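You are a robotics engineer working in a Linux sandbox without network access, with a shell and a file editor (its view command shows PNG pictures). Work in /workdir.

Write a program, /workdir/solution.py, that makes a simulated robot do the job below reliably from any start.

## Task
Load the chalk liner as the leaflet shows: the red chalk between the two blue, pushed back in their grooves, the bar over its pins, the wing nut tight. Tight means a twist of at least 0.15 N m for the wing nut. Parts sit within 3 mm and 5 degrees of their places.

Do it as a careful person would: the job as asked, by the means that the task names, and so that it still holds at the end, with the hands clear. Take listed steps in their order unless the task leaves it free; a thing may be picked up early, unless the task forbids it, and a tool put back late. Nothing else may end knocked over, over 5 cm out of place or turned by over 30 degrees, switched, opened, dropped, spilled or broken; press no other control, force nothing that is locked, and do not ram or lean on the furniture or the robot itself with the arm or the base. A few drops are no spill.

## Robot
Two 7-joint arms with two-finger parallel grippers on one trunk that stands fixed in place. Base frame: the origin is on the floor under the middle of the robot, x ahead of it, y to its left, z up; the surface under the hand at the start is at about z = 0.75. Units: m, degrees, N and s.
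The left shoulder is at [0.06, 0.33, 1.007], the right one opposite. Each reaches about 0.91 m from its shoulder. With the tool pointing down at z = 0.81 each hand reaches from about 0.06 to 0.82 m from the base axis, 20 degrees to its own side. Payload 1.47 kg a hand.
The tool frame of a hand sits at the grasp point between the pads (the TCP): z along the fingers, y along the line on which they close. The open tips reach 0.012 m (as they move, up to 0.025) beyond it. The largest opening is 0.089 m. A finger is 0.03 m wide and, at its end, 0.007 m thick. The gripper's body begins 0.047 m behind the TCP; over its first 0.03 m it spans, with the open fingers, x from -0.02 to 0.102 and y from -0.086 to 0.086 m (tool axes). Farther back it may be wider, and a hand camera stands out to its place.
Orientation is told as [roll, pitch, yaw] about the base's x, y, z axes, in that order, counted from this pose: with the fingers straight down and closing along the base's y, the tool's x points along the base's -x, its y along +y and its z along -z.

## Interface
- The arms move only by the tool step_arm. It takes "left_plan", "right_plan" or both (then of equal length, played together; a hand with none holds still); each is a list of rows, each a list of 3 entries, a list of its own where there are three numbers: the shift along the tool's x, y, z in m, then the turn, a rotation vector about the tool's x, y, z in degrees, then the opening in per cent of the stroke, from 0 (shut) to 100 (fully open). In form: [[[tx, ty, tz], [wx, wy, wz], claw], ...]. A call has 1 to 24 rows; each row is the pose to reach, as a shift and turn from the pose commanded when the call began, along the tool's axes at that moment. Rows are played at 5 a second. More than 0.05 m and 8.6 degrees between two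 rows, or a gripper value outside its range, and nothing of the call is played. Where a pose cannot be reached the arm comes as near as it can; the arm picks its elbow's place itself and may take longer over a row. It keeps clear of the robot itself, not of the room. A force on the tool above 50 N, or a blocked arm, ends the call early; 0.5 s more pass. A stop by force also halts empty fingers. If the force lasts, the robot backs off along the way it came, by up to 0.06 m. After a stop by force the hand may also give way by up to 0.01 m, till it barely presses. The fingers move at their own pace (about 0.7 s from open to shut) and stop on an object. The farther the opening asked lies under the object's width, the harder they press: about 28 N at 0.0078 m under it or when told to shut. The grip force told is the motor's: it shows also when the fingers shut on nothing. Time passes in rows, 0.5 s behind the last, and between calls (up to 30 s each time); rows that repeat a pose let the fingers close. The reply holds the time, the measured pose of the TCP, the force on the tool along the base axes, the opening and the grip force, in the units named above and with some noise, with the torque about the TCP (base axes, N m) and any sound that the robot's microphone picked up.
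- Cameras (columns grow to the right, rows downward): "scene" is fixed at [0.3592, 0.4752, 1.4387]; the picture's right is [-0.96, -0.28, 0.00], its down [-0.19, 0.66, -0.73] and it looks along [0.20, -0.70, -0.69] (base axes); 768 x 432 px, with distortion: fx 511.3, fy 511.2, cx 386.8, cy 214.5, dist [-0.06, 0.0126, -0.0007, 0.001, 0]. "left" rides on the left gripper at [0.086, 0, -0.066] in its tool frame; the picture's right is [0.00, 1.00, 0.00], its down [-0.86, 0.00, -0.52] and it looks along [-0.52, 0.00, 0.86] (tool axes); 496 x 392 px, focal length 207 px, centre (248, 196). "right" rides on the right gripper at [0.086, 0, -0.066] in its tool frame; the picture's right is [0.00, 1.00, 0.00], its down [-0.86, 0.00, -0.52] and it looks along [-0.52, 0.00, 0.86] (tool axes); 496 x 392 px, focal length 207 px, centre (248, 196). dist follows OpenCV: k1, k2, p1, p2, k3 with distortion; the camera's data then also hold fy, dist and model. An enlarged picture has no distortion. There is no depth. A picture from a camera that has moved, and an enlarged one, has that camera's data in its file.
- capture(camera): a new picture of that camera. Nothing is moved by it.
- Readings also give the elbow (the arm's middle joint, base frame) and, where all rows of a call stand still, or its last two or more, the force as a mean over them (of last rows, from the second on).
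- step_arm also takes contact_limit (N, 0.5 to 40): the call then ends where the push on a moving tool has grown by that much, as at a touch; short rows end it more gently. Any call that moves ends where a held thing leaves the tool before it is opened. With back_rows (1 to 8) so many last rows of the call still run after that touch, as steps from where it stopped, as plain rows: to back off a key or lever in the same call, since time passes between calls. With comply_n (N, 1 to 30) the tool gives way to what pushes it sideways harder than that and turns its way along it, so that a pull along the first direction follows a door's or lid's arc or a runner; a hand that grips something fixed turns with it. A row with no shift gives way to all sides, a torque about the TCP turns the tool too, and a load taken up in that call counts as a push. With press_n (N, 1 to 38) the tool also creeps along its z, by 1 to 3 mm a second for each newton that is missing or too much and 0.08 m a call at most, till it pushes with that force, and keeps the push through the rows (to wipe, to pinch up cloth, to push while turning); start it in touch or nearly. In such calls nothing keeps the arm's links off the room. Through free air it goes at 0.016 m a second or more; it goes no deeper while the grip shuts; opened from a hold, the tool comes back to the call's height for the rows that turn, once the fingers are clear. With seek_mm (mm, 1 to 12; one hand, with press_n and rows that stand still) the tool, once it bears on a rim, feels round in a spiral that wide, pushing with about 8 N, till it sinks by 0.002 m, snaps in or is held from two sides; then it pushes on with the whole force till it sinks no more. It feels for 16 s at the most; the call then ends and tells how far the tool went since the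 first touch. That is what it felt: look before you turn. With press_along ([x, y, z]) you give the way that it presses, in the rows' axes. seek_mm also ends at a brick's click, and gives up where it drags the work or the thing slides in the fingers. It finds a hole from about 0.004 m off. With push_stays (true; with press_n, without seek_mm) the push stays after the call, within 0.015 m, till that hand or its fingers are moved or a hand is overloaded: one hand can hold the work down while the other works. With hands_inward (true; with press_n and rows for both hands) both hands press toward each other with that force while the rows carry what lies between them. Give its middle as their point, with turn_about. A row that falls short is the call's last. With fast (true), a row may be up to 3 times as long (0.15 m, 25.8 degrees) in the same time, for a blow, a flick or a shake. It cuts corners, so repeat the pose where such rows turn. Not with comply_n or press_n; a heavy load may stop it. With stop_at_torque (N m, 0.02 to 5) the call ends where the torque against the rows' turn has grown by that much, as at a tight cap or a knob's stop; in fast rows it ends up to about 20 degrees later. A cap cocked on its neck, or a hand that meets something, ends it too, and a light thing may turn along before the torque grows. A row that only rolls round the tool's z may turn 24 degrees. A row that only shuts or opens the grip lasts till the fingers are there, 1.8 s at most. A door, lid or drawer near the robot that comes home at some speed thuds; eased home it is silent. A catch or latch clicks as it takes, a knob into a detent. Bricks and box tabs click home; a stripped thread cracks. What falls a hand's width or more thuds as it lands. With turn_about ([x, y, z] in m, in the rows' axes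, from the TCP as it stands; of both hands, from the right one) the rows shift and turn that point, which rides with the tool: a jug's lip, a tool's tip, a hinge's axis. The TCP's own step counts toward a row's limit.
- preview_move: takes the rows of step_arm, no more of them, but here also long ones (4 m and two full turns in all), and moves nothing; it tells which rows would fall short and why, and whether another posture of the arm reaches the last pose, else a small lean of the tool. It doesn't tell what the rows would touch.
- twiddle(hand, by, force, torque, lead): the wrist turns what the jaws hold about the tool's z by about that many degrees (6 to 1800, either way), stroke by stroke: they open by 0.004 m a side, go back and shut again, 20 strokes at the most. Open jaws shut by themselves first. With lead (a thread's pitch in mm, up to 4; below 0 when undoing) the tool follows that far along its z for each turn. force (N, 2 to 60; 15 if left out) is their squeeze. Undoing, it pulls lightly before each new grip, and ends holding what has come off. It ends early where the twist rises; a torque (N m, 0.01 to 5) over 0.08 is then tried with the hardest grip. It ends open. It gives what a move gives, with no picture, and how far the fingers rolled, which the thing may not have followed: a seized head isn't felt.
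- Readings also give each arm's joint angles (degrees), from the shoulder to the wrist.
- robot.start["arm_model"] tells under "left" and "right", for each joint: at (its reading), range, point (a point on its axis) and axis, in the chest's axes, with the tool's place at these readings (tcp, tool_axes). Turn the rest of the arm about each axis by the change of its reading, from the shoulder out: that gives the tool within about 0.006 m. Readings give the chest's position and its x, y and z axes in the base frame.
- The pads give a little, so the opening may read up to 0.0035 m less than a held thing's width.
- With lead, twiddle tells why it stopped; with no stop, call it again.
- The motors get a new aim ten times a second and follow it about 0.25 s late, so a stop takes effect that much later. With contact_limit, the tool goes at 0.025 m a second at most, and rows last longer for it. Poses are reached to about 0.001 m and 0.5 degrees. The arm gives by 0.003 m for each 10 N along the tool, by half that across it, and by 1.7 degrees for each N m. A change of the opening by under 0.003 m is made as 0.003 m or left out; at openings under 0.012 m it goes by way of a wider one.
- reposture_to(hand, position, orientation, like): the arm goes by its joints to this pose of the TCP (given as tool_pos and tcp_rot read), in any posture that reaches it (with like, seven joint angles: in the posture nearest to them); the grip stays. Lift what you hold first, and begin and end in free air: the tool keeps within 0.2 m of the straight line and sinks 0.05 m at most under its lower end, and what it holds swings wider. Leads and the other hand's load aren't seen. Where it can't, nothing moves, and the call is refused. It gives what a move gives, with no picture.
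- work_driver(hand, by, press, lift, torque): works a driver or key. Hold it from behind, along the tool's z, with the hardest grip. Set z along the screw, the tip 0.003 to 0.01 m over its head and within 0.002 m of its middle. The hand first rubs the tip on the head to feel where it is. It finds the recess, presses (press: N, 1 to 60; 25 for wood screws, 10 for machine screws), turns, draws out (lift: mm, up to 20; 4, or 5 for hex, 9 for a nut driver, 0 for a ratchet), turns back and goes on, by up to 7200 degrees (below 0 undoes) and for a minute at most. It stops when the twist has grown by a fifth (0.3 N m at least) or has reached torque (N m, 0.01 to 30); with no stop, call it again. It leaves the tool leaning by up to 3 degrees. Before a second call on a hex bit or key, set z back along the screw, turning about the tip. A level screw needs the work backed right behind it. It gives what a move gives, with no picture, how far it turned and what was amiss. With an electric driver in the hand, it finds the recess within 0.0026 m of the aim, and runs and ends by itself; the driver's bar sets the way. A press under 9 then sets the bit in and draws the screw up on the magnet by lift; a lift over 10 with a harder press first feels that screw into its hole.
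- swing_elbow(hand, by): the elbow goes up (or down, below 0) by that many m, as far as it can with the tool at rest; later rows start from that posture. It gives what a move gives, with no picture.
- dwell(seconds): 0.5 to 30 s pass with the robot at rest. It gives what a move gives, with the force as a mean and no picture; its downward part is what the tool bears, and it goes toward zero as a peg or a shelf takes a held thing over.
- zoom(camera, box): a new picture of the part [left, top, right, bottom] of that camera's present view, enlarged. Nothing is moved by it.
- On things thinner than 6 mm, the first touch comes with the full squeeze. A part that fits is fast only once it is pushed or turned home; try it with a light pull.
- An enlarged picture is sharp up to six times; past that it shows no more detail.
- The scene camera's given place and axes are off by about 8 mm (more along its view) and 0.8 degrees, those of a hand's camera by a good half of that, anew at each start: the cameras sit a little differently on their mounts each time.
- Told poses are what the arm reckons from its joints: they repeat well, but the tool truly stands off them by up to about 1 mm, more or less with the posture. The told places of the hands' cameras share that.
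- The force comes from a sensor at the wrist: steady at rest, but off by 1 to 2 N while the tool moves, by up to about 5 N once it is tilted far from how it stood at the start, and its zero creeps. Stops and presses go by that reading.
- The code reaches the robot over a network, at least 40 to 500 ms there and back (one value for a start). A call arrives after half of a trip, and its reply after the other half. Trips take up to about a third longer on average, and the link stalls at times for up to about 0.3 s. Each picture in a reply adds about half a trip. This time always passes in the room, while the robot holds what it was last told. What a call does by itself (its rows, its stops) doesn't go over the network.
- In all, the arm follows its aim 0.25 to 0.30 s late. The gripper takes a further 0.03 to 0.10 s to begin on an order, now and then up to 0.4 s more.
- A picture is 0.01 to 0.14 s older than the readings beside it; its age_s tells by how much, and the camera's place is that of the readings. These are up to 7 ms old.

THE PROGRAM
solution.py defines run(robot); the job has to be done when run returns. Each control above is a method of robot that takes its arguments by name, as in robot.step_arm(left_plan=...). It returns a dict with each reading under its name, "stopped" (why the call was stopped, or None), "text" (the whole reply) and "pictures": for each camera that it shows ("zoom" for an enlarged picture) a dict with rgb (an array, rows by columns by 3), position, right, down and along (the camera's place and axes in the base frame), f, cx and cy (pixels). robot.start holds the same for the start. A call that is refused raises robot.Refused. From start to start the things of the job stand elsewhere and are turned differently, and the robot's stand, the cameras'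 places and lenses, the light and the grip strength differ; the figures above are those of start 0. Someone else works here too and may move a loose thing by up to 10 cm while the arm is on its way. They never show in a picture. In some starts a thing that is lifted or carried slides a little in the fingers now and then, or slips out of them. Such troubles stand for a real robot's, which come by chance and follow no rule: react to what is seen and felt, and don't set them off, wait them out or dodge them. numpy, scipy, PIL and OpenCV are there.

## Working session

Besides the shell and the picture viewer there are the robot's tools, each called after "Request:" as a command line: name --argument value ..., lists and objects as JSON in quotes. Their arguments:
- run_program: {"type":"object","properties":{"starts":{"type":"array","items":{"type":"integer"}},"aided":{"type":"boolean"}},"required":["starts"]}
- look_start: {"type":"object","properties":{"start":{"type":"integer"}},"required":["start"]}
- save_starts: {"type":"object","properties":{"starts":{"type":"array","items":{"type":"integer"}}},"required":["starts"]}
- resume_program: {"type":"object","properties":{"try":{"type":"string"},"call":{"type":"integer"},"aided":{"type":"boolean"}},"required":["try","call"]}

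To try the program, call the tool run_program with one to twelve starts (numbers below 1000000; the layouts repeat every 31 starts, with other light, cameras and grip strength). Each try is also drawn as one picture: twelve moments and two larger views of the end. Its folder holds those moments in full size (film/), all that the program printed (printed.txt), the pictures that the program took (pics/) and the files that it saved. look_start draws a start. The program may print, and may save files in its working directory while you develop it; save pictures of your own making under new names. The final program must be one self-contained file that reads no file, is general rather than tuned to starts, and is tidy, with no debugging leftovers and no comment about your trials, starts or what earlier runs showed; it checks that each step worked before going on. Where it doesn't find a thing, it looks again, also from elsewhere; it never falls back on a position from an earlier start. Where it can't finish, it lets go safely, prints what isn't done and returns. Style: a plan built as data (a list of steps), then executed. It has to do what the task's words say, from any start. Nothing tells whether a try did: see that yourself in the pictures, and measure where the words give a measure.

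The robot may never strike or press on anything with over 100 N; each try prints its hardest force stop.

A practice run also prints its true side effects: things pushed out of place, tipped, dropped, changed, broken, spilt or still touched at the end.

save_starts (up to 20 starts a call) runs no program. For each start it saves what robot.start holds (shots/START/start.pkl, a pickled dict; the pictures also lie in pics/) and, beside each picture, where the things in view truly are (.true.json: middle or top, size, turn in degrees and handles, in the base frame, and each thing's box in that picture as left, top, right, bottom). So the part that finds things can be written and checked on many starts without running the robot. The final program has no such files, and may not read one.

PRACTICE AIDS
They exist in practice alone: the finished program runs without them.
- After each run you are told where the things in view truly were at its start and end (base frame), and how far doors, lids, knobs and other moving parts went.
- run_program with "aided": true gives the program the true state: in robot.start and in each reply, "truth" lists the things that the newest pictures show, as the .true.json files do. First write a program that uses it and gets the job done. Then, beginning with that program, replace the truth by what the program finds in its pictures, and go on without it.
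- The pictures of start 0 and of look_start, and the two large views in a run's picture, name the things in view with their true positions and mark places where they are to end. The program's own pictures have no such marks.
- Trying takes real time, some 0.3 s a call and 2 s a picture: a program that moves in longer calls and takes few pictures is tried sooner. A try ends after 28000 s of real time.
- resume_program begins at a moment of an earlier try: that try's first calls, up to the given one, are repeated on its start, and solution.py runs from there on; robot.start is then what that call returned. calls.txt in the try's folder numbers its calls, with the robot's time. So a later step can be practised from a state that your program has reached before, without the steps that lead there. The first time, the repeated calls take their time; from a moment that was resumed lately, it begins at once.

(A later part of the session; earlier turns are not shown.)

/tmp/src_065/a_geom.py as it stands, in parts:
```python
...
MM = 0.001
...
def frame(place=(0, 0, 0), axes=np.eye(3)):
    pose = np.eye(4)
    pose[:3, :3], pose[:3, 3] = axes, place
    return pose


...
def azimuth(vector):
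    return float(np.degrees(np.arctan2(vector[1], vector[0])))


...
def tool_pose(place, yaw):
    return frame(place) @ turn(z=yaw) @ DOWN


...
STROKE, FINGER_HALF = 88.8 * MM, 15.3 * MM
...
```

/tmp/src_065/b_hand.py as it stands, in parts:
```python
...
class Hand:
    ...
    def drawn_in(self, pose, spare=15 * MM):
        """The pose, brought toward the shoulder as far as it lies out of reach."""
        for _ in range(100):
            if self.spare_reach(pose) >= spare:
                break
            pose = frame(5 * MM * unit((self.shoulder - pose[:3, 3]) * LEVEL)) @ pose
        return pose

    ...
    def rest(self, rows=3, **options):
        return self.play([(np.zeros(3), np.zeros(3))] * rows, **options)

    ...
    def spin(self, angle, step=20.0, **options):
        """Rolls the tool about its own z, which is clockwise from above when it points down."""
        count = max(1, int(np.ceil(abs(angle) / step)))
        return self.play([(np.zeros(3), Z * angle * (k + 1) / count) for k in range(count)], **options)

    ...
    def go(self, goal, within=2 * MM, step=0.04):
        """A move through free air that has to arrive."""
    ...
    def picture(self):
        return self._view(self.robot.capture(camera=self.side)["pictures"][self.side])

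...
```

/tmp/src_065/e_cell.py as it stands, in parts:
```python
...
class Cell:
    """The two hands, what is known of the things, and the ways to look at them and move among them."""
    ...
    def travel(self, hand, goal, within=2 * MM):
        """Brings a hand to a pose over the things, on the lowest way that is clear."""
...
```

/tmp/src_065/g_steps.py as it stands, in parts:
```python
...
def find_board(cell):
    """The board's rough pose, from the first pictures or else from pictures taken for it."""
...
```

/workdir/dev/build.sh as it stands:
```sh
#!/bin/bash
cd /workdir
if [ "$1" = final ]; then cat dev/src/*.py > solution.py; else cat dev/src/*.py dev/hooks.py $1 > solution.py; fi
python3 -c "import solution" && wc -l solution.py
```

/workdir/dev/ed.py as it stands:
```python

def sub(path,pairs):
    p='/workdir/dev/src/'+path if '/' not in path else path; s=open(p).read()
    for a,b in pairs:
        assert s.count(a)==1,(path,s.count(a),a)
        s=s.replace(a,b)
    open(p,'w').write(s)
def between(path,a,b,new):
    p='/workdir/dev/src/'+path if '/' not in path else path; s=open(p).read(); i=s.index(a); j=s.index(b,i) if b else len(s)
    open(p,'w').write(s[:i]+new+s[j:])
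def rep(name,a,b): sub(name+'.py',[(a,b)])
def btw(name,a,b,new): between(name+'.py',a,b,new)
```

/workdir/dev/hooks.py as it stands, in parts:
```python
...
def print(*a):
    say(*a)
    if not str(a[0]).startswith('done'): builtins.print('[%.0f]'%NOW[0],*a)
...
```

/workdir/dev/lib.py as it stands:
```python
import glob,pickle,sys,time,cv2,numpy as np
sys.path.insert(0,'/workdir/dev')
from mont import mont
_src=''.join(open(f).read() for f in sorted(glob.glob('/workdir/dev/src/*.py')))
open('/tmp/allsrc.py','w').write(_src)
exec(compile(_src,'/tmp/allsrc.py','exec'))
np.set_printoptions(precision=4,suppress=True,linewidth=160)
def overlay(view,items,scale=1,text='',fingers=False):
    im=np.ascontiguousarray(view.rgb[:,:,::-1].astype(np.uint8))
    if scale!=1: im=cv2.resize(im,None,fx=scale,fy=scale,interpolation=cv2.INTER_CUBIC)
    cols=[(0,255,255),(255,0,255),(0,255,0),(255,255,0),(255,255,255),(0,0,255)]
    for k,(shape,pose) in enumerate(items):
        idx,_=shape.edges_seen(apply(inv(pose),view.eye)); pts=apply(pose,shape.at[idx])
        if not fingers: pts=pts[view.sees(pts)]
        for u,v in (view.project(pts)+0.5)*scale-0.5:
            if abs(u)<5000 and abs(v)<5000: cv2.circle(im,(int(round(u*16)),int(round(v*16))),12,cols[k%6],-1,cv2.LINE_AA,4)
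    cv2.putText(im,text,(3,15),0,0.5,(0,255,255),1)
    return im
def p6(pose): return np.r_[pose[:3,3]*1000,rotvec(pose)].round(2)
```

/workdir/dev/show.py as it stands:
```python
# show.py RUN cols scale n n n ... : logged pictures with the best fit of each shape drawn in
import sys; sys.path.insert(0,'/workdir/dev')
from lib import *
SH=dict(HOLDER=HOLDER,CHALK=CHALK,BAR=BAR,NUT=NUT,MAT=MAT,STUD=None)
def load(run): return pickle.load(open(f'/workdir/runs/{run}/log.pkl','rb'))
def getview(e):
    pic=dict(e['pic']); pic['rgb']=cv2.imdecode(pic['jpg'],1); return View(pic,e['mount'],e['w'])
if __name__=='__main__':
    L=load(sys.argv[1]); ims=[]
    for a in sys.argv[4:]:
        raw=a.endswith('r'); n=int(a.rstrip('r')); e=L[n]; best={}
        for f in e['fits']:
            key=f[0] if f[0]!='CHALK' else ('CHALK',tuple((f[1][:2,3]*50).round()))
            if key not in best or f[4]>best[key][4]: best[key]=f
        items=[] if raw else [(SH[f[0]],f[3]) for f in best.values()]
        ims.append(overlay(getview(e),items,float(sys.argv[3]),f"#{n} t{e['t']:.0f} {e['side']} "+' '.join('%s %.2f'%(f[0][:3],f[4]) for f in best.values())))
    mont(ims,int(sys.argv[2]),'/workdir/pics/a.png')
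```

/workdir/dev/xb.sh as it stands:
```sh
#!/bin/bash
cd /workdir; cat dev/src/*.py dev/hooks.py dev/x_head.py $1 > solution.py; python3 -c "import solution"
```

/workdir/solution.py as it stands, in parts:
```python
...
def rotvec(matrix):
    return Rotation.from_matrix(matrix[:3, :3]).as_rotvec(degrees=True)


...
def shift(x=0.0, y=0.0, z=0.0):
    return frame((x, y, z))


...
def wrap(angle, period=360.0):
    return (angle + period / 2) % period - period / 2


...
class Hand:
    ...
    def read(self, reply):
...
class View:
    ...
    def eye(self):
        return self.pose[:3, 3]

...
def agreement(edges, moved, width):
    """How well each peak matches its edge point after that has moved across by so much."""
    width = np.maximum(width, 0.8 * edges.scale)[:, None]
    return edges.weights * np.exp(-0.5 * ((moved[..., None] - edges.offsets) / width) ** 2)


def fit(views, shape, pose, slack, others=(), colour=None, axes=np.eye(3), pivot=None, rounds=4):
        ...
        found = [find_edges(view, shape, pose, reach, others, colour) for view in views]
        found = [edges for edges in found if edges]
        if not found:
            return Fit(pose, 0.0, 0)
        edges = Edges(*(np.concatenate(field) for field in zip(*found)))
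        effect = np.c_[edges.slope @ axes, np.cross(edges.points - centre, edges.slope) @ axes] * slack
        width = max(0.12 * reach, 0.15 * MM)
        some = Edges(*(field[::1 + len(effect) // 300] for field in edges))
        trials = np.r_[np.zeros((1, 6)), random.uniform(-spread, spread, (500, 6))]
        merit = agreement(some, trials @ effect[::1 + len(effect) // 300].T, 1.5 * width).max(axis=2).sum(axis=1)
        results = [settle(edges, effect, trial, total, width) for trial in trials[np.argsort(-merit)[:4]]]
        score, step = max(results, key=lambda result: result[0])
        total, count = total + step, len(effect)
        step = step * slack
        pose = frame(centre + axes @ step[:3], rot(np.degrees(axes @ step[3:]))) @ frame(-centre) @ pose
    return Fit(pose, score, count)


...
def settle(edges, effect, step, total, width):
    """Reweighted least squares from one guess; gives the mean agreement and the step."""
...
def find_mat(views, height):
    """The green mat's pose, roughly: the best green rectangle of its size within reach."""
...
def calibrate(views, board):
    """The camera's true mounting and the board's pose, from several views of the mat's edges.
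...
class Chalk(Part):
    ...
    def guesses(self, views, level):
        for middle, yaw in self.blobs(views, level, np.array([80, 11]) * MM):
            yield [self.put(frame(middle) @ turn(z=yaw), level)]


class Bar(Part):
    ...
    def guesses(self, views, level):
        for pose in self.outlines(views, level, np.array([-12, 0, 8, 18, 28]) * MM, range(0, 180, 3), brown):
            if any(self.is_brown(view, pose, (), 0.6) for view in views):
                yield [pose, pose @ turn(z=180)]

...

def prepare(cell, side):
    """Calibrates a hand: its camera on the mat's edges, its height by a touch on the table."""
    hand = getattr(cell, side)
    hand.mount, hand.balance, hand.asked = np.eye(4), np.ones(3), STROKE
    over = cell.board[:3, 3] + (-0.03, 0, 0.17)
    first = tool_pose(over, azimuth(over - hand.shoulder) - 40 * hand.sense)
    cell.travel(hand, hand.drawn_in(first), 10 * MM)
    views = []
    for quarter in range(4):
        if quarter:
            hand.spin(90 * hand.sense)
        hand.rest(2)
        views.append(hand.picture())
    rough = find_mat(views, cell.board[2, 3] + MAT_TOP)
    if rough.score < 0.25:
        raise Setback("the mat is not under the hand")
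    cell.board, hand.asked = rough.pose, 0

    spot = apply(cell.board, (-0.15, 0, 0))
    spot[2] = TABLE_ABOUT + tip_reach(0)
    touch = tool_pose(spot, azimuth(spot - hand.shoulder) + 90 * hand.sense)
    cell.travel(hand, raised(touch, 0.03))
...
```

```bash
cd /workdir; cp /tmp/solution_065.py solution.py; grep -v "done:" runs/066_start62/trace.txt | cut -c1-210 | head -50
```

```text
[   0.0] == find_board ()
[   0.0] == prepare ('left',)
[   7.6]   reposture right [53.1, -28.6, -64.9, 119.5, -26.5, 75.1, -91.4] -> [-112.4, 48.6, 112.5, 117.6, -43.9, 86.8, -77.7]
[  14.2]   spin -90 {} wrist 138 -> 53 moved [-0.1 -0.2 -0.1] z 932.0 F [ 0.1 -0.2  0.4] M [0.03 0.02 0.  ] w 88.8
[  17.3]   spin -90 {} wrist 53 -> -32 moved [ 0.   0.4 -0.1] z 931.9 F [ 0.3 -0.3  0.2] M [0.04 0.04 0.  ] w 88.8
[  20.5]   spin -90 {} wrist -32 -> -117 moved [-0.1  0.1  0.4] z 932.4 F [0.3 0.  0.1] M [0.01 0.05 0.  ] w 88.8
[  28.3] STOP left stopped in row 12 (left hand): the force on the tool changed by as much as was asked; the commanded pose now l at [426.5 -75.8 774.3] F [0.3 0.  0.5] M [0.01 0.05 0.  ]
[  29.5] == prepare ('right',)
[  70.6]   reposture left [65.8, -45.2, -67.6, 117.8, -41.3, 84.8, -79.6] -> [-111.8, 49.2, 112.5, 117.5, -44.4, 87.4, -77.0]
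[  76.8]   spin 90 {} wrist -108 -> -27 moved [ 1.2 -0.7  0.1] z 931.1 F [ 0.1  0.1 -0.1] M [-0.02 -0.01 -0.01] w 88.8
[  79.9]   spin 90 {} wrist -27 -> 56 moved [-0.6  0.   0.5] z 931.8 F [-0.1 -0.1  0. ] M [ 0.   -0.03  0.01] w 88.8
[  83.0]   spin 90 {} wrist 55 -> 140 moved [ 0.   0.2 -0.1] z 931.5 F [-0.3  0.3  0.2] M [-0.05 -0.06  0.01] w 88.8
[  90.7] STOP right stopped in row 13 (right hand): the force on the tool changed by as much as was asked; the commanded pose now  at [426.8 -75.7 774.8] F [-0.2  0.   0.2] M [-0.01 -0.02  0.  ]
[  91.8] == ready_holder ()
[  95.2]   confirm holder #8 True best 0.69 574.9 -76.5 764.2 -0.5 0.0 -1.5
[  95.2] == seat_chalk (2,)
[  97.5]   confirm blue chalk #9 True best 0.75 620.3 -286.1 775.7 0.1 -0.1 88.4
[  97.5] pick blue chalk right cost 0.61 w 10.0 tool [ 621.6 -240.2  794. ] z [ 0.  0. -1.] x [-0.03 -1.    0.  ] held 46.0 0.0 18.4 -0.0 179.9 0.0 [-20.  26.  34. 102. -17.  56. 101.]
[ 101.5]   see blue chalk #10 True score 0.80 n 125 moved [0.1 0.1 0.1] at 620.4 -286.0 775.7 0.3 -0.3 88.4
[ 106.3]   see blue chalk #11 True score 0.78 n 122 moved [ 0.  -0.1 -0.1] at 620.4 -286.1 775.7 0.1 -0.2 88.4
[ 108.6]   jaws 4.5 -> 9.9 sq 18.8 planned 10.0
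[ 110.1]   held #12 46.8 0.7 19.2 -0.7 179.4 0.0 score ['0.81', '0.81'] w 9.9 [-16.  33.  29. 103. -21.  49. 114.]
[ 118.4]   see holder #13 score 0.70 n 504 moved [4.5 1.5 0. ] at 579.4 -75.1 764.2 -0.4 0.1 -1.6
[ 118.4]   held #14 47.1 1.1 18.4 1.1 -179.7 0.0 score ['0.79', '0.79'] w 9.9 [-35.  47.  61. 102. -47.  61. -46.]
[ 121.4]   see holder #15 score 0.67 n 452 moved [-0.3  0.2  0. ] at 579.1 -74.9 764.3 -0.4 -0.1 -1.6
[ 121.4]   held #16 47.1 1.0 18.3 0.8 -179.8 0.0 score ['0.78', '0.78'] w 9.9 [-32.  48.  59. 100. -48.  61. -45.]
[ 126.5]   lower ended -0.3 above
[ 126.5]   see holder #17 score 0.69 n 402 moved [ 0.3  0.  -0.1] at 579.4 -74.9 764.1 -0.5 -0.2 -1.6
[ 126.5]   held #18 47.1 1.0 17.9 0.9 -179.4 0.0 score ['0.78', '0.79'] w 9.9 [-32.  49.  58. 101. -49.  59. -45.]
[ 126.5]   on_holder blue chalk [-0.04 -4.84  0.74] 0.6
[ 131.4]   on_holder blue chalk [-0.11  0.36 -0.59] 0.6
[ 134.2]   see holder #19 score 0.67 n 645 moved [-0.7 -0.9 -0.3] at 578.7 -75.8 763.9 -0.3 -0.2 -1.3
[ 134.2]   see blue chalk #19 True score 0.66 n 132 moved [ 0.4 -0.8  0.1] at 612.6 -139.0 778.9 -0.2 -0.2 -91.4
[ 134.2]   on_holder blue chalk [ 0.35 -0.47 -0.45] 0.1
[ 134.2] == seat_chalk (1,)
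[ 137.2]   confirm red chalk #20 True best 0.66 533.3 -284.5 779.5 0.0 -0.0 88.2
[ 137.2] pick red chalk right cost 0.40 w 10.0 tool [ 534.1 -256.5  801.2] z [ 0.  0. -1.] x [-0.03 -1.    0.  ] held 28.0 0.0 21.6 -0.0 180.0 0.0 [-79.  25.  84. 128. -31.  54. -36.]
[ 144.6]   see red chalk #21 True score 0.60 n 136 moved [-2.2 -1.8 -0. ] at 531.0 -286.3 779.5 0.2 -0.2 88.5
[ 149.4]   see red chalk #22 True score 0.65 n 133 moved [-0.3  0.6 -3.8] at 530.7 -285.7 775.7 0.4 -0.4 88.6
[ 149.4]   setback: the red chalk has moved
[ 149.4] == make_safe ()
[ 151.3] == ready_holder ()
[ 154.5]   confirm holder #23 True best 0.69 574.7 -76.2 764.1 -0.5 0.1 -1.3
[ 154.5]   on_holder blue chalk [ 0.35 -0.47 -0.45] 0.1
[ 156.2]   see holder #24 score 0.67 n 699 moved [1.7 0.  0. ] at 576.4 -76.2 764.1 -0.6 0.1 -1.3
[ 156.2]   see blue chalk #24 True score 0.73 n 111 moved [ 0.   0.1 -0.1] at 610.4 -139.2 779.2 0.0 0.0 -91.6
[ 156.2] == seat_chalk (2,)
[ 156.2]   on_holder blue chalk [ 0.38 -0.4  -0.54] 0.7
[ 157.6]   see holder #25 score 0.69 n 721 moved [ 0.1 -0.3 -0.1] at 576.5 -76.4 764.1 -0.5 0.2 -1.2
[ 157.6]   see blue chalk #25 True score 0.74 n 114 moved [-0.1  0.   0.1] at 610.5 -139.4 779.1 0.0 0.0 -91.6
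```

```bash
cd /workdir; sed -n 215,290p dev/src/c_view.py; cat dev/t_cal.py | head -40; cat > /tmp/t.py <<'EOF'
import sys; sys.path.insert(0,'/workdir/dev')
from show import *
import os
for d in sorted(glob.glob('/workdir/runs/05[05]_start*')+glob.glob('/workdir/runs/066*')):
    L=pickle.load(open(d+'/log.pkl','rb'))
    bl=[e for e in L if e['side']=='right'][0]['board']; br=L[8]['board'] if len(L)>8 else bl
    ml=[e for e in L if e['side']=='left'][-1]['mount']; mr=[e for e in L if e['side']=='right'][-1]['mount']
    print(os.path.basename(d),'boardL',p6(bl)[[0,1,5]],'boardR',p6(br)[[0,1,5]],'mL',p6(ml).round(1),'mR',p6(mr).round(1))
EOF
python3 /tmp/t.py
```

```text
def edge_directions(image, known):
    """Two layers: how clear an edge each pixel is, times cosine and sine of twice its direction."""
    image = cv2.GaussianBlur(image, (0, 0), 0.7)
    channels = (image @ CONTRAST) / (image.mean(axis=2, keepdims=True) + 20)
    down, across = (cv2.Sobel(channels, cv2.CV_32F, *order) / 8 for order in ((0, 1), (1, 0)))
    whole = (down ** 2 + across ** 2).sum(axis=2) + 0.02 ** 2
    known = cv2.erode(known.astype(np.uint8), np.ones((5, 5), np.uint8))
    return [(layer.sum(axis=2) / whole * known).astype(np.float32)
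            for layer in (across ** 2 - down ** 2, -2 * down * across)]


def best_matches(layers, draw, yaws, corner, pitch, count):
    """Slides a turned pattern over top-down layers; gives the best (score, x, y, yaw) apart."""
    best = np.full(layers[0].shape, -np.inf, np.float32)
    best_yaw = np.zeros_like(best)
    for yaw in yaws:
        score = sum(cv2.filter2D(layer, -1, pattern, borderType=cv2.BORDER_CONSTANT)
                    for layer, pattern in zip(layers, draw(yaw)))
        best_yaw[score > best] = yaw
        best = np.maximum(best, score)
    matches = []
    for _ in range(count):
        i, j = np.unravel_index(best.argmax(), best.shape)
        matches.append((float(best[i, j]), corner[0] + i * pitch, corner[1] + j * pitch, float(best_yaw[i, j])))
        cv2.circle(best, (int(j), int(i)), int(0.008 / pitch), -1e6, -1)
    return matches


def find_mat(views, height):
    """The green mat's pose, roughly: the best green rectangle of its size within reach."""
    corner, pitch, counts = (0.2, -0.6), 4 * MM, (200, 300)
    laid = [view.from_above(green(view.rgb), corner, counts, pitch, height) for view in views]
    layer = sum((2 * image - 1) * known for image, known in laid) / np.maximum(sum(known * 1.0 for _, known in laid), 1)
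    grid = np.stack(np.meshgrid(*[np.arange(-42, 43) * pitch] * 2, indexing="ij"), axis=-1)

    def draw(yaw):
        out = (np.abs(grid @ rot(Z * yaw)[:2, :2]) - MAT_HALF).max(axis=-1)
        inner, outer = (out < 0) & (out > -0.016), (out > 0) & (out < 0.016)
        return [(inner / inner.sum() - outer / outer.sum()).astype(np.float32) / 2]

    score, x, y, yaw = best_matches([layer.astype(np.float32)], draw, range(-60, 61, 4), corner, pitch, 1)[0]
    return Fit(shift(x, y, height - MAT_TOP) @ turn(z=yaw), score, 0)


def calibrate(views, board):
    """The camera's true mounting and the board's pose, from several views of the mat's edges.

    The board's height is taken as known.  Also gives the edges' median miss in pixels.
    """
    def unpack(v):
        return (frame(v[:3] * MM, rot(v[3:6] / 10)),
                frame(board[:3, 3] + np.r_[v[6:8], 0] * MM, rot(Z * v[8] / 10) @ board[:3, :3]))

    def misses(v):
        mount, pose = unpack(v)
        rows = []
        for view, (points, pixels, normals) in zip(views, marks):
            view.pose = view.told @ mount
            rows.append(((view.project(apply(pose, points)) - pixels) * normals).sum(axis=1))
        return np.concatenate(rows + [v[:6] * 0.05])

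    marks = []
    for view in views:
        own = fit([view], MAT, board, (20, 20, 12, 1.5, 1.5, 5), colour=green)
        edges = find_edges(view, MAT, own.pose, 1 * MM, colour=green)
        if edges is None or own.score < 0.25:
            marks.append((np.zeros((0, 3)), np.zeros((0, 2)), np.zeros((0, 2))))
            continue
        good = (edges.weights[:, 0] > 0.6) & (np.abs(edges.offsets[:, 0]) < 1.5 * edges.scale)
        pixels = edges.pixels + edges.normals * (edges.offsets[:, :1] / edges.scale[:, None])
        marks.append((apply(inv(own.pose), edges.points[good]), pixels[good], edges.normals[good]))
    if sum(len(points) > 30 for points, _, _ in marks) < 3:
        raise Setback("the mat is not seen well enough to calibrate the camera")
    result = least_squares(misses, np.zeros(9), loss="soft_l1", f_scale=0.5)
    return (*unpack(result.x), float(np.median(np.abs(misses(result.x)))))
import sys; sys.path.insert(0,'dev')
from lib import *
for s in (0,14,21):
    L,T,b=pickle.load(open(f'runs/014_start{s}/log.pkl','rb'))
    M={}
    for side in ('right','left'):
        vs=[View(p,None,r['w']) for t,sd,r,p in L if sd==side and t.startswith('cal')]
        t0=time.time()
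        m=find_mat(vs[:2],0.763)
        mount,board,err=calibrate(vs,m.pose)
        print(s,side,p6(m.pose),'mount',p6(mount),'board',p6(board),round(err,3),round(time.time()-t0,1))
        for n in (3,4):
            vs=[View(p,None,r['w']) for t,sd,r,p in L if sd==side and t.startswith('cal')]
            mount2,board2,err=calibrate(vs[:n],m.pose);print('    ',n,p6(mount2),p6(board2),round(err,3))
        M[side]=mount,board
    pickle.dump(M,open(f'runs/014_start{s}/cal.pkl','wb'))
050_start31 boardL [574.38 -73.61  -0.16] boardR [575.47 -74.36   0.17] mL [-0.4  1.6  0.6  0.2 -0.1  0.5] mR [-3.2  3.  -1.4  0.2  0.2  0.3]
050_start32 boardL [624.73 -26.64   1.33] boardR [625.52 -25.68  -0.11] mL [-9.6  6.5 -3.8  0.3  0.7 -1.2] mR [-1.2 -3.2  9.5 -0.2  0.2  0.1]
050_start33 boardL [674.72 -23.92   0.7 ] boardR [675.21 -25.3    0.38] mL [ 2.7  1.8  1.6 -0.1  0.1 -0.4] mR [ 3.4  4.3 -5.1 -0.1 -0.2 -0.2]
050_start34 boardL [624.45  24.63  -0.46] boardR [624.23  24.68  -0.3 ] mL [ -2.9   4.1 -10.    0.1   0.    0.2] mR [-1.8  1.6  3.8 -0.  -0.2  0.8]
050_start35 boardL [574.98  75.28  -0.34] boardR [574.95  74.74  -0.15] mL [-0.1 -2.9 -1.9 -0.5 -0.5  0.4] mR [-0.2 -0.1  2.2 -0.  -0.3  0.1]
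050_start36 boardL [ 675.18 -124.94    0.22] boardR [ 674.78 -126.18   -0.38] mL [0. 0. 0. 0. 0. 0.] mR [ 0.7 -0.3  0.3 -0.   0.2  0. ]
050_start37 boardL [574.64 -25.65  -0.29] boardR [574.61 -25.24   0.47] mL [-1.3  1.9  5.  -0.4  0.2  0.2] mR [ 1.8  3.6 -3.5  0.   0.4 -0.1]
050_start38 boardL [574.77 -25.72  -0.39] boardR [575.42 -25.15  -0.01] mL [-2.2  5.8  7.4 -0.3  0.   0.3] mR [ 1.6  1.7 -2.7 -0.3  0.3  0. ]
050_start39 boardL [ 624.5  -125.92   -0.87] boardR [ 624.65 -125.04    0.17] mL [-0.3 -3.9 -1.3 -0.  -0.1  0.2] mR [2.  1.2 2.7 0.2 0.  0.3]
050_start40 boardL [576.67 -74.84   0.13] boardR [575.18 -75.46  -0.27] mL [-3.2 -9.5 -6.3 -0.3  0.2  0.2] mR [ 0.4  1.  -5.1 -0.2 -0.1 -0.1]
055_start41 boardL [624.59 -74.67   1.15] boardR [625.19 -74.56  -0.34] mL [ 1.8 -0.5  0.9 -0.2  0.7 -0.3] mR [ 0.4  0.8 -1.  -0.2 -0.   0.4]
055_start42 boardL [ 675.62 -125.31    0.05] boardR [ 674.81 -125.72   -0.46] mL [-1.6  2.1  1.2  0.3  0.3 -0.3] mR [-0.3  1.3  0.5  0.5  0.2  0.4]
055_start43 boardL [674.6  -23.81   0.44] boardR [674.85 -25.34  -0.14] mL [-1.2 -2.2 -2.   0.7 -0.   0.1] mR [-1.1 -4.6  6.  -0.1 -0.1 -0.2]
055_start44 boardL [675.    24.49  -0.39] boardR [675.49  25.55   0.54] mL [-3.4  1.5  3.  -0.5  0.2  0.3] mR [-2.1 -3.8  0.7 -0.3  0.6 -0.2]
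055_start45 boardL [ 724.59 -124.53   -0.31] boardR [ 724.67 -124.72    0.09] mL [-3.4  0.2 -0.8  0.2  0.6  0.3] mR [-3.1 -3.7  0.2  0.1  0.4 -0. ]
055_start46 boardL [674.6   23.83   0.68] boardR [674.76  25.5    0.02] mL [ 0.2  1.7  1.7  0.4  0.6 -0.7] mR [-4.   4.3  0.1  0.1 -0.1  0. ]
055_start47 boardL [625.2   25.86   0.88] boardR [624.96  24.7    0.03] mL [ 0.6  1.7  0.2  0.3  0.5 -0.4] mR [ -2.1   4.1 -12.5  -0.4  -0.3  -0.2]
055_start48 boardL [625.22 -25.19  -0.46] boardR [625.86 -25.49  -0.86] mL [-1.6  5.1 -0.  -0.5  0.   0. ] mR [ 0.5  2.6 -4.1  0.2 -0.4  0.5]
055_start49 boardL [625.29 -74.45   0.03] boardR [624.76 -74.52  -0.59] mL [-5.1 -2.1 -5.8 -0.  -0.1  0.2] mR [-1.   3.3 -4.2 -0.2 -0.2  0.5]
055_start51 boardL [625.08  74.25   0.29] boardR [625.53  73.73  -0.6 ] mL [ 1.1  3.  -3.   0.1  0.1 -0.1] mR [ 1.8 -1.9 -6.9  0.1 -0.6  0.1]
055_start52 boardL [ 724.35 -124.79    0.02] boardR [ 724.49 -124.81   -0.07] mL [  1.    1.5 -10.9   0.3   0.2   0. ] mR [ -3.2   0.4 -11.6  -0.6  -0.2   0.6]
055_start53 boardL [624.92  74.98  -0.2 ] boardR [624.63  74.08  -0.73] mL [-1.4  1.4 -1.1  0.4 -0.7 -0.1] mR [-0.8  1.6  2.3 -0.  -0.5  0.1]
066_start62 boardL [575.4  -74.89   0.44] boardR [576.38 -76.45  -1.57] mL [ 1.7 -1.4 -5.6 -0.6 -0.1 -0. ] mR [ 0.5  1.4 -2.8  0.4 -0.8  1.5]
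```

```bash
cd /workdir; cat > dev/x18.py <<'EOF'
def _run(robot):
    cell=Cell(robot); find_board(cell); out={}
    for side in ('left','right'):
        hand=getattr(cell,side); hand.asked=STROKE
        over = cell.board[:3, 3] + (-0.03, 0, 0.17)
        first = tool_pose(over, azimuth(over - hand.shoulder) - 40 * hand.sense)
        cell.travel(hand, hand.drawn_in(first), 10 * MM)
        for quarter in range(4):
            if quarter: hand.spin(90 * hand.sense)
            hand.rest(2); hand.picture()
        base=hand.pose
        for way in ((0,0.08,0),(0,-0.08,0),(-0.1,0,0)):
            hand.go(hand.drawn_in(frame(way)@base),10*MM); hand.rest(2); hand.picture()
EOF
dev/xb.sh dev/x18.py
```

```text
(no output)
```

Request:
run_program --starts '[62,32,41,47,45,52,35,40]' --aided true

```text
start 62: the program ran to its end; ended at 67 s after 47 calls; force stops 0; side effects: none; picture: runs/067_start62/film.png
truly, at the start (base frame, m): blue chalk middle [0.576, -0.285, 0.775], turned -90.0 degrees; red chalk middle [0.531, -0.285, 0.775], turned -90.0 degrees; blue chalk middle [0.621, -0.285, 0.775], turned -90.0 degrees; clamp bar middle [0.57, 0.12, 0.774], turned 180.0 degrees; wing nut middle [0.665, 0.12, 0.771], turned -90.0 degrees; liner holder middle [0.575, -0.058, 0.781], turned 180.0 degrees; liner parts board middle [0.595, -0.08, 0.764], turned -90.0 degrees; stationery drawer middle [0.364, 0.0, 0.637], slid to 0.0 (shut 0.0, open 0.27); liner leaflet middle [0.821, -0.067, 0.883], turned -90.0 degrees; index card middle [0.66, 0.32, 0.751], turned -87.0 degrees
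truly, at the end (base frame, m): blue chalk middle [0.576, -0.285, 0.775], turned -90.0 degrees; red chalk middle [0.531, -0.285, 0.775], turned -90.0 degrees; clamp bar middle [0.57, 0.12, 0.774], turned 180.0 degrees; wing nut middle [0.665, 0.12, 0.771], turned -90.0 degrees; liner holder middle [0.575, -0.058, 0.781], turned 180.0 degrees; liner parts board middle [0.595, -0.08, 0.764], turned -90.0 degrees; stationery drawer middle [0.364, 0.0, 0.637], slid to 0.0 (shut 0.0, open 0.27); index card middle [0.66, 0.32, 0.751], turned -87.0 degrees; liner leaflet middle [0.821, -0.067, 0.883], turned -90.0 degrees; rubber stamp middle [0.76, 0.33, 0.789], turned -85.0 degrees
truly, parts that move: stationery drawer slides from 0 (shut) to 270 (open) mm: 0 at the start, 0 to 0 on the way, 0 at the end; manila folder cover turns from 0 (shut) to 182 (open) degrees: -0 at the start, -0 to -0 on the way, -0 at the end; white-clipped folder cover turns from 0 (shut) to 182 (open) degrees: -0 at the start, -0 to -0 on the way, -0 at the end; navy folder cover turns from 0 (shut) to 182 (open) degrees: -0 at the start, -0 to -0 on the way, -0 at the end

start 32: the program ran to its end; ended at 76 s after 49 calls; force stops 0; side effects: none; picture: runs/067_start32/film.png
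truly, at the start (base frame, m): blue chalk middle [0.626, -0.235, 0.775], turned -90.0 degrees; red chalk middle [0.581, -0.235, 0.775], turned -90.0 degrees; blue chalk middle [0.671, -0.235, 0.775], turned -90.0 degrees; clamp bar middle [0.62, 0.17, 0.774], turned 180.0 degrees; wing nut middle [0.701, 0.171, 0.768], turned 28.0 degrees; liner holder middle [0.625, -0.008, 0.781], turned 180.0 degrees; liner parts board middle [0.645, -0.03, 0.764], turned -90.0 degrees
truly, at the end (base frame, m): blue chalk middle [0.626, -0.235, 0.775], turned -90.0 degrees; red chalk middle [0.581, -0.235, 0.775], turned -90.0 degrees; blue chalk middle [0.671, -0.235, 0.775], turned -90.0 degrees; clamp bar middle [0.62, 0.17, 0.774], turned 180.0 degrees; liner holder middle [0.625, -0.008, 0.781], turned 180.0 degrees; liner parts board middle [0.645, -0.03, 0.764], turned -90.0 degrees; stationery drawer middle [0.414, 0.05, 0.637], slid to 0.0 (shut 0.0, open 0.27); index card middle [0.71, 0.37, 0.751], turned -87.0 degrees; liner leaflet middle [0.882, -0.069, 0.883], turned -89.0 degrees; rubber stamp middle [0.81, 0.38, 0.789], turned -85.0 degrees
truly, parts that move: manila folder cover turns from 0 (shut) to 182 (open) degrees: -0 at the start, -0 to -0 on the way, -0 at the end; white-clipped folder cover turns from 0 (shut) to 182 (open) degrees: -0 at the start, -0 to -0 on the way, -0 at the end; navy folder cover turns from 0 (shut) to 182 (open) degrees: -0 at the start, -0 to -0 on the way, -0 at the end; cleaning drawer slides from 0 (shut) to 270 (open) mm: 0 at the start, 0 to 0 on the way, 0 at the end; stationery drawer slides from 0 (shut) to 270 (open) mm: 0 at the start, 0 to 0 on the way, 0 at the end

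start 41: the program ran to its end; ended at 72 s after 49 calls; force stops 0; side effects: none; picture: runs/067_start41/film.png
truly, at the start (base frame, m): blue chalk middle [0.626, -0.285, 0.775], turned -90.0 degrees; red chalk middle [0.581, -0.285, 0.775], turned -90.0 degrees; blue chalk middle [0.671, -0.285, 0.775], turned -90.0 degrees; clamp bar middle [0.62, 0.12, 0.774], turned 180.0 degrees; wing nut middle [0.715, 0.12, 0.771], turned -90.0 degrees; liner holder middle [0.625, -0.058, 0.781], turned 180.0 degrees; liner parts board middle [0.645, -0.08, 0.764], turned -90.0 degrees
truly, at the end (base frame, m): blue chalk middle [0.626, -0.285, 0.775], turned -90.0 degrees; red chalk middle [0.581, -0.285, 0.775], turned -90.0 degrees; blue chalk middle [0.671, -0.285, 0.775], turned -90.0 degrees; clamp bar middle [0.62, 0.12, 0.774], turned 180.0 degrees; wing nut middle [0.715, 0.12, 0.771], turned -90.0 degrees; liner holder middle [0.625, -0.058, 0.781], turned 180.0 degrees; liner parts board middle [0.645, -0.08, 0.764], turned -90.0 degrees; stationery drawer middle [0.414, 0.0, 0.637], slid to 0.0 (shut 0.0, open 0.27); liner leaflet middle [0.873, -0.103, 0.883], turned -92.0 degrees; index card middle [0.71, 0.32, 0.751], turned -87.0 degrees
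truly, parts that move: manila folder cover turns from 0 (shut) to 182 (open) degrees: -0 at the start, -0 to -0 on the way, -0 at the end; white-clipped folder cover turns from 0 (shut) to 182 (open) degrees: -0 at the start, -0 to -0 on the way, -0 at the end; navy folder cover turns from 0 (shut) to 182 (open) degrees: -0 at the start, -0 to -0 on the way, -0 at the end; stationery drawer slides from 0 (shut) to 270 (open) mm: 0 at the start, 0 to 0 on the way, 0 at the end

start 47: the program ran to its end; ended at 68 s after 49 calls; force stops 0; side effects: none; picture: runs/067_start47/film.png
truly, at the start (base frame, m): blue chalk middle [0.626, -0.185, 0.775], turned -90.0 degrees; red chalk middle [0.581, -0.185, 0.775], turned -90.0 degrees; blue chalk middle [0.671, -0.185, 0.775], turned -90.0 degrees; clamp bar middle [0.62, 0.22, 0.774], turned 180.0 degrees; wing nut middle [0.732, 0.215, 0.768], turned -109.0 degrees; liner holder middle [0.625, 0.042, 0.781], turned 180.0 degrees; liner parts board middle [0.645, 0.02, 0.764], turned -90.0 degrees; stationery drawer middle [0.414, 0.1, 0.637], slid to 0.0 (shut 0.0, open 0.27)
truly, at the end (base frame, m): blue chalk middle [0.626, -0.185, 0.775], turned -90.0 degrees; red chalk middle [0.581, -0.185, 0.775], turned -90.0 degrees; blue chalk middle [0.671, -0.185, 0.775], turned -90.0 degrees; clamp bar middle [0.62, 0.22, 0.774], turned 180.0 degrees; wing nut middle [0.732, 0.215, 0.768], turned -109.0 degrees; liner holder middle [0.625, 0.042, 0.781], turned 180.0 degrees; liner parts board middle [0.645, 0.02, 0.764], turned -90.0 degrees; index card middle [0.71, 0.42, 0.751], turned -87.0 degrees; liner leaflet middle [0.886, 0.009, 0.883], turned -90.0 degrees; rubber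 stamp middle [0.81, 0.43, 0.789], turned -85.0 degrees
truly, parts that move: stationery drawer slides from 0 (shut) to 270 (open) mm: 0 at the start, 0 to 0 on the way, 0 at the end; manila folder cover turns from 0 (shut) to 182 (open) degrees: -0 at the start, -0 to -0 on the way, -0 at the end; navy folder cover turns from 0 (shut) to 182 (open) degrees: -0 at the start, -0 to -0 on the way, -0 at the end; white-clipped folder cover turns from 0 (shut) to 182 (open) degrees: -0 at the start, -0 to -0 on the way, -0 at the end

start 45: the program ran to its end; ended at 76 s after 50 calls; force stops 0; side effects: none; picture: runs/067_start45/film.png
truly, at the start (base frame, m): blue chalk middle [0.726, -0.335, 0.775], turned -90.0 degrees; red chalk middle [0.681, -0.335, 0.775], turned -90.0 degrees; blue chalk middle [0.771, -0.335, 0.775], turned -90.0 degrees; clamp bar middle [0.72, 0.07, 0.774], turned 180.0 degrees; wing nut middle [0.825, 0.058, 0.768], turned 71.0 degrees
truly, at the end (base frame, m): blue chalk middle [0.726, -0.335, 0.775], turned -90.0 degrees; red chalk middle [0.681, -0.335, 0.775], turned -90.0 degrees; blue chalk middle [0.771, -0.335, 0.775], turned -90.0 degrees; clamp bar middle [0.72, 0.07, 0.774], turned 180.0 degrees; wing nut middle [0.825, 0.058, 0.768], turned 71.0 degrees; liner holder middle [0.725, -0.108, 0.781], turned 180.0 degrees; liner parts board middle [0.745, -0.13, 0.764], turned -90.0 degrees; stationery drawer middle [0.514, -0.05, 0.637], slid to 0.0 (shut 0.0, open 0.27); liner leaflet middle [0.973, -0.146, 0.883], turned -89.0 degrees
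truly, parts that move: stationery drawer slides from 0 (shut) to 270 (open) mm: 0 at the start, 0 to 0 on the way, 0 at the end

start 52: the program ran to its end; ended at 72 s after 50 calls; force stops 0; side effects: none; picture: runs/067_start52/film.png
truly, at the start (base frame, m): blue chalk middle [0.726, -0.335, 0.775], turned -90.0 degrees; red chalk middle [0.681, -0.335, 0.775], turned -90.0 degrees; blue chalk middle [0.771, -0.335, 0.775], turned -90.0 degrees; clamp bar middle [0.72, 0.07, 0.774], turned 180.0 degrees; wing nut middle [0.815, 0.07, 0.771], turned -90.0 degrees
truly, at the end (base frame, m): blue chalk middle [0.726, -0.335, 0.775], turned -90.0 degrees; red chalk middle [0.681, -0.335, 0.775], turned -90.0 degrees; blue chalk middle [0.771, -0.335, 0.775], turned -90.0 degrees; clamp bar middle [0.72, 0.07, 0.774], turned 180.0 degrees; wing nut middle [0.815, 0.07, 0.771], turned -90.0 degrees; liner holder middle [0.725, -0.108, 0.781], turned 180.0 degrees; liner parts board middle [0.745, -0.13, 0.764], turned -90.0 degrees; stationery drawer middle [0.514, -0.05, 0.637], slid to 0.0 (shut 0.0, open 0.27); liner leaflet middle [0.977, -0.122, 0.883], turned -93.0 degrees
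truly, parts that move: stationery drawer slides from 0 (shut) to 270 (open) mm: 0 at the start, 0 to 0 on the way, 0 at the end

start 35: the program ran to its end; ended at 88 s after 49 calls; force stops 0; side effects: none; picture: runs/067_start35/film.png
truly, at the start (base frame, m): blue chalk middle [0.576, -0.135, 0.775], turned -90.0 degrees; red chalk middle [0.531, -0.135, 0.775], turned -90.0 degrees; blue chalk middle [0.621, -0.135, 0.775], turned -90.0 degrees; clamp bar middle [0.57, 0.27, 0.774], turned -180.0 degrees; wing nut middle [0.681, 0.263, 0.768], turned -81.0 degrees; liner holder middle [0.575, 0.092, 0.781], turned -180.0 degrees; liner parts board middle [0.595, 0.07, 0.764], turned -90.0 degrees; stationery drawer middle [0.364, 0.15, 0.637], slid to 0.0 (shut 0.0, open 0.27)
truly, at the end (base frame, m): blue chalk middle [0.576, -0.135, 0.775], turned -90.0 degrees; red chalk middle [0.531, -0.135, 0.775], turned -90.0 degrees; blue chalk middle [0.621, -0.135, 0.775], turned -90.0 degrees; clamp bar middle [0.57, 0.27, 0.774], turned -180.0 degrees; wing nut middle [0.681, 0.263, 0.768], turned -81.0 degrees; liner holder middle [0.575, 0.092, 0.781], turned -180.0 degrees; liner parts board middle [0.595, 0.07, 0.764], turned -90.0 degrees; index card middle [0.66, 0.47, 0.751], turned -87.0 degrees; liner leaflet middle [0.816, 0.051, 0.883], turned -90.0 degrees; rubber stamp middle [0.76, 0.48, 0.789], turned -85.0 degrees
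truly, parts that move: stationery drawer slides from 0 (shut) to 270 (open) mm: 0 at the start, 0 to 0 on the way, 0 at the end; navy folder cover turns from 0 (shut) to 182 (open) degrees: -0 at the start, -0 to -0 on the way, -0 at the end; manila folder cover turns from 0 (shut) to 182 (open) degrees: -0 at the start, -0 to -0 on the way, -0 at the end; white-clipped folder cover turns from 0 (shut) to 182 (open) degrees: -0 at the start, -0 to -0 on the way, -0 at the end; cleaning drawer slides from 0 (shut) to 270 (open) mm: 0 at the start, 0 to 0 on the way, 0 at the end

start 40: the program ran to its end; ended at 78 s after 50 calls; force stops 0; side effects: none; picture: runs/067_start40/film.png
truly, at the start (base frame, m): blue chalk middle [0.576, -0.285, 0.775], turned -90.0 degrees; red chalk middle [0.531, -0.285, 0.775], turned -90.0 degrees; blue chalk middle [0.621, -0.285, 0.775], turned -90.0 degrees; clamp bar middle [0.57, 0.12, 0.774], turned 180.0 degrees; wing nut middle [0.683, 0.137, 0.768], turned -136.0 degrees; liner holder middle [0.575, -0.058, 0.781], turned 180.0 degrees; liner parts board middle [0.595, -0.08, 0.764], turned -90.0 degrees
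truly, at the end (base frame, m): blue chalk middle [0.576, -0.285, 0.775], turned -90.0 degrees; red chalk middle [0.531, -0.285, 0.775], turned -90.0 degrees; clamp bar middle [0.57, 0.12, 0.774], turned 180.0 degrees; wing nut middle [0.683, 0.137, 0.768], turned -136.0 degrees; liner holder middle [0.575, -0.058, 0.781], turned 180.0 degrees; liner parts board middle [0.595, -0.08, 0.764], turned -90.0 degrees; stationery drawer middle [0.364, 0.0, 0.637], slid to 0.0 (shut 0.0, open 0.27); index card middle [0.66, 0.32, 0.751], turned -87.0 degrees; liner leaflet middle [0.832, -0.113, 0.883], turned -92.0 degrees; rubber stamp middle [0.76, 0.33, 0.789], turned -85.0 degrees
truly, parts that move: manila folder cover turns from 0 (shut) to 182 (open) degrees: -0 at the start, -0 to -0 on the way, -0 at the end; white-clipped folder cover turns from 0 (shut) to 182 (open) degrees: -0 at the start, -0 to -0 on the way, -0 at the end; navy folder cover turns from 0 (shut) to 182 (open) degrees: -0 at the start, -0 to -0 on the way, -0 at the end; stationery drawer slides from 0 (shut) to 270 (open) mm: 0 at the start, 0 to 0 on the way, 0 at the end
```

```bash
cd /workdir; cp /tmp/solution_065.py solution.py; cat > /tmp/t.py <<'EOF'
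import sys; sys.path.insert(0,'/workdir/dev')
from show import *
import os
E={}
for d in sorted(glob.glob('/workdir/runs/067_start*')):
    L=pickle.load(open(d+'/log.pkl','rb'))
    for side in ('left','right'):
        es=[e for e in L if e['side']==side]; row=[]
        b=find_mat([getview(e) for e in es[:4]],0.7635).pose
        for name,idx in (('spin',[0,1,2,3]),('+-y',[0,1,2,3,4,5]),('x',[0,1,2,3,6]),('all',range(7))):
            m,bd,miss=calibrate([getview(es[k]) for k in idx],b)
            err=np.r_[wrap(bd[0,3]*1000-25,50),wrap(bd[1,3]*1000-25,50),rotvec(bd)[2]]
            E.setdefault(name,[]).append(np.r_[err,miss]); row.append('%s %5.1f %5.1f %5.2f m%.2f'%(name,*err,miss))
        print(os.path.basename(d)[4:],side[0],' | '.join(row))
for k,v in E.items(): print(k,np.sqrt(np.mean(np.square(v),axis=0)).round(2),np.abs(v).max(axis=0).round(2))
EOF
python3 /tmp/t.py
```

```text
start32 l spin  -0.5  -2.2  0.12 m0.10 | +-y  -0.5  -2.3 -0.02 m0.12 | x  -0.5  -2.3 -0.04 m0.09 | all  -0.5  -2.3 -0.03 m0.11
start32 r spin   0.5  -0.5  0.25 m0.08 | +-y   0.4  -0.7 -0.12 m0.08 | x   0.4  -0.7 -0.16 m0.09 | all   0.4  -0.7 -0.13 m0.09
start35 l spin   0.0   0.4  0.13 m0.06 | +-y   0.0   0.4  0.06 m0.08 | x  -0.0   0.3  0.01 m0.06 | all   0.0   0.4  0.06 m0.08
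start35 r spin  -0.1  -0.3 -0.10 m0.08 | +-y  -0.1  -0.3 -0.07 m0.08 | x  -0.1  -0.2 -0.02 m0.09 | all  -0.1  -0.3 -0.06 m0.08
start40 l spin   1.7   0.3  0.28 m0.07 | +-y   1.7   0.2  0.14 m0.08 | x   1.7   0.4  0.42 m0.09 | all   1.7   0.2  0.22 m0.10
start40 r spin   0.2  -0.8 -0.61 m0.13 | +-y   0.3  -0.5 -0.08 m0.11 | x   0.3  -0.4 -0.01 m0.12 | all   0.3  -0.4 -0.05 m0.11
start41 l spin  -0.5  -0.3 -0.02 m0.09 | +-y  -0.5  -0.4 -0.05 m0.09 | x  -0.5  -0.3  0.09 m0.12 | all  -0.5  -0.4 -0.02 m0.13
start41 r spin   0.1   0.9  0.47 m0.11 | +-y   0.2   0.7  0.08 m0.10 | x   0.1   0.7  0.16 m0.09 | all   0.2   0.7  0.11 m0.10
start45 l spin  -0.7   0.0 -0.56 m0.14 | +-y  -0.1   0.9 -0.05 m0.12 | x  -0.1   1.1  0.00 m0.13 | all  -0.1   0.9 -0.04 m0.11
start45 r spin  -0.5   0.1 -0.36 m0.07 | +-y  -0.4   0.3  0.07 m0.07 | x  -0.5   0.3  0.07 m0.06 | all  -0.4   0.3  0.05 m0.07
start47 l spin   0.3   0.3 -0.01 m0.13 | +-y   0.3   0.3  0.10 m0.13 | x   0.3   0.4  0.24 m0.13 | all   0.3   0.3  0.15 m0.13
start47 r spin  -0.2  -0.4 -0.13 m0.07 | +-y  -0.2  -0.3  0.10 m0.08 | x  -0.1  -0.4  0.00 m0.11 | all  -0.1  -0.3  0.08 m0.11
start52 l spin  -0.6   0.2  0.01 m0.07 | +-y  -0.7   0.1 -0.03 m0.08 | x  -0.7   0.1 -0.01 m0.11 | all  -0.7   0.1 -0.03 m0.10
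start52 r spin  -0.3   0.3  0.57 m0.06 | +-y  -0.5   0.1 -0.01 m0.08 | x  -0.5   0.1 -0.00 m0.07 | all  -0.5   0.1  0.01 m0.08
start62 l spin   0.2  -0.1  0.24 m0.08 | +-y   0.2  -0.3 -0.05 m0.08 | x   0.3  -0.2  0.03 m0.12 | all   0.3  -0.2 -0.02 m0.12
start62 r spin   1.4  -0.9 -0.59 m0.13 | +-y   1.5  -0.6 -0.00 m0.13 | x   1.4  -0.8 -0.30 m0.14 | all   1.5  -0.6 -0.09 m0.15
spin [0.66 0.72 0.35 0.1 ] [1.69 2.19 0.61 0.14]
+-y [0.65 0.72 0.07 0.1 ] [1.69 2.28 0.14 0.13]
x [0.65 0.75 0.16 0.11] [1.67 2.27 0.42 0.14]
all [0.66 0.72 0.09 0.11] [1.69 2.28 0.22 0.15]
```

```bash
cd /workdir; cat > /tmp/e.py <<'EOF'
import sys; sys.path.insert(0,'dev')
from ed import *
btw('g_steps','def prepare(cell, side):','    rough = find_mat(views, cell.board','''def survey(cell, hand):
    """Pictures of the mat: four with the wrist turned round, and two from the sides, which tell the camera's roll."""
    def picture():
        hand.rest(2)
        return hand.picture()

    over = cell.board[:3, 3] + (-0.03, 0, 0.17)
    first = tool_pose(over, azimuth(over - hand.shoulder) - 40 * hand.sense)
    cell.travel(hand, hand.drawn_in(first), 10 * MM)
    views = [picture()]
    for _ in range(3):
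        hand.spin(90 * hand.sense)
        views.append(picture())
    for tool in [hand.drawn_in(shift(y=aside) @ hand.pose) for aside in (0.08, -0.08)]:
        hand.go(tool, 10 * MM)
        views.append(picture())
    return views


def prepare(cell, side):
    """Calibrates a hand: its camera on the mat's edges, its height by a touch on the table."""
    hand = getattr(cell, side)
    hand.mount, hand.balance, hand.asked = np.eye(4), np.ones(3), STROKE
    views = survey(cell, hand)
''')
rep('c_view','''        trials = np.r_[np.zeros((1, 6)), random.uniform(-spread, spread, (500, 6))]
        merit = agreement(some, trials @ effect[::1 + len(effect) // 300].T, 1.5 * width).max(axis=2).sum(axis=1)
        results = [settle(edges, effect, trial, total, width) for trial in trials[np.argsort(-merit)[:4]]]
''','''        guesses = np.r_[np.zeros((1, 6)), random.uniform(-spread, spread, (500, 6))]
        merit = agreement(some, guesses @ effect[::1 + len(effect) // 300].T, 1.5 * width).max(axis=2).sum(axis=1)
        results = [settle(edges, effect, guess, total, width) for guess in guesses[np.argsort(-merit)[:4]]]
''')
EOF
python3 /tmp/e.py; cp -r dev/src /tmp/src_068; dev/build.sh final; awk 'length>120' solution.py; python3 - <<'EOF'
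import ast,re,collections
s=open('/workdir/solution.py').read(); t=ast.parse(s)
names=collections.Counter(re.findall(r'[A-Za-z_]\w*',s))
for n in ast.walk(t):
    if isinstance(n,(ast.FunctionDef,ast.ClassDef)) and names[n.name]<2: print('unused def',n.name)
    if isinstance(n,ast.Name) and isinstance(n.ctx,ast.Store) and names[n.id]<2: print('unused name',n.id)
    if isinstance(n,ast.alias) and names[(n.asname or n.name)]<2: print('unused import',n.name)
for f in ast.walk(t):
    if isinstance(f,ast.FunctionDef):
        st={n.id for n in ast.walk(f) if isinstance(n,ast.Name) and isinstance(n.ctx,ast.Store)}
        ld={n.id for n in ast.walk(f) if isinstance(n,ast.Name) and isinstance(n.ctx,ast.Load)}
        if st-ld-{'_'}: print(f.name,st-ld)
EOF
grep -n -i "trial\|debug\|truth\|pickle\|open(" solution.py; md5sum solution.py
```

```text
2137 solution.py
c81139b628a03b3c8f2e17d43c3e77b3  solution.py
```

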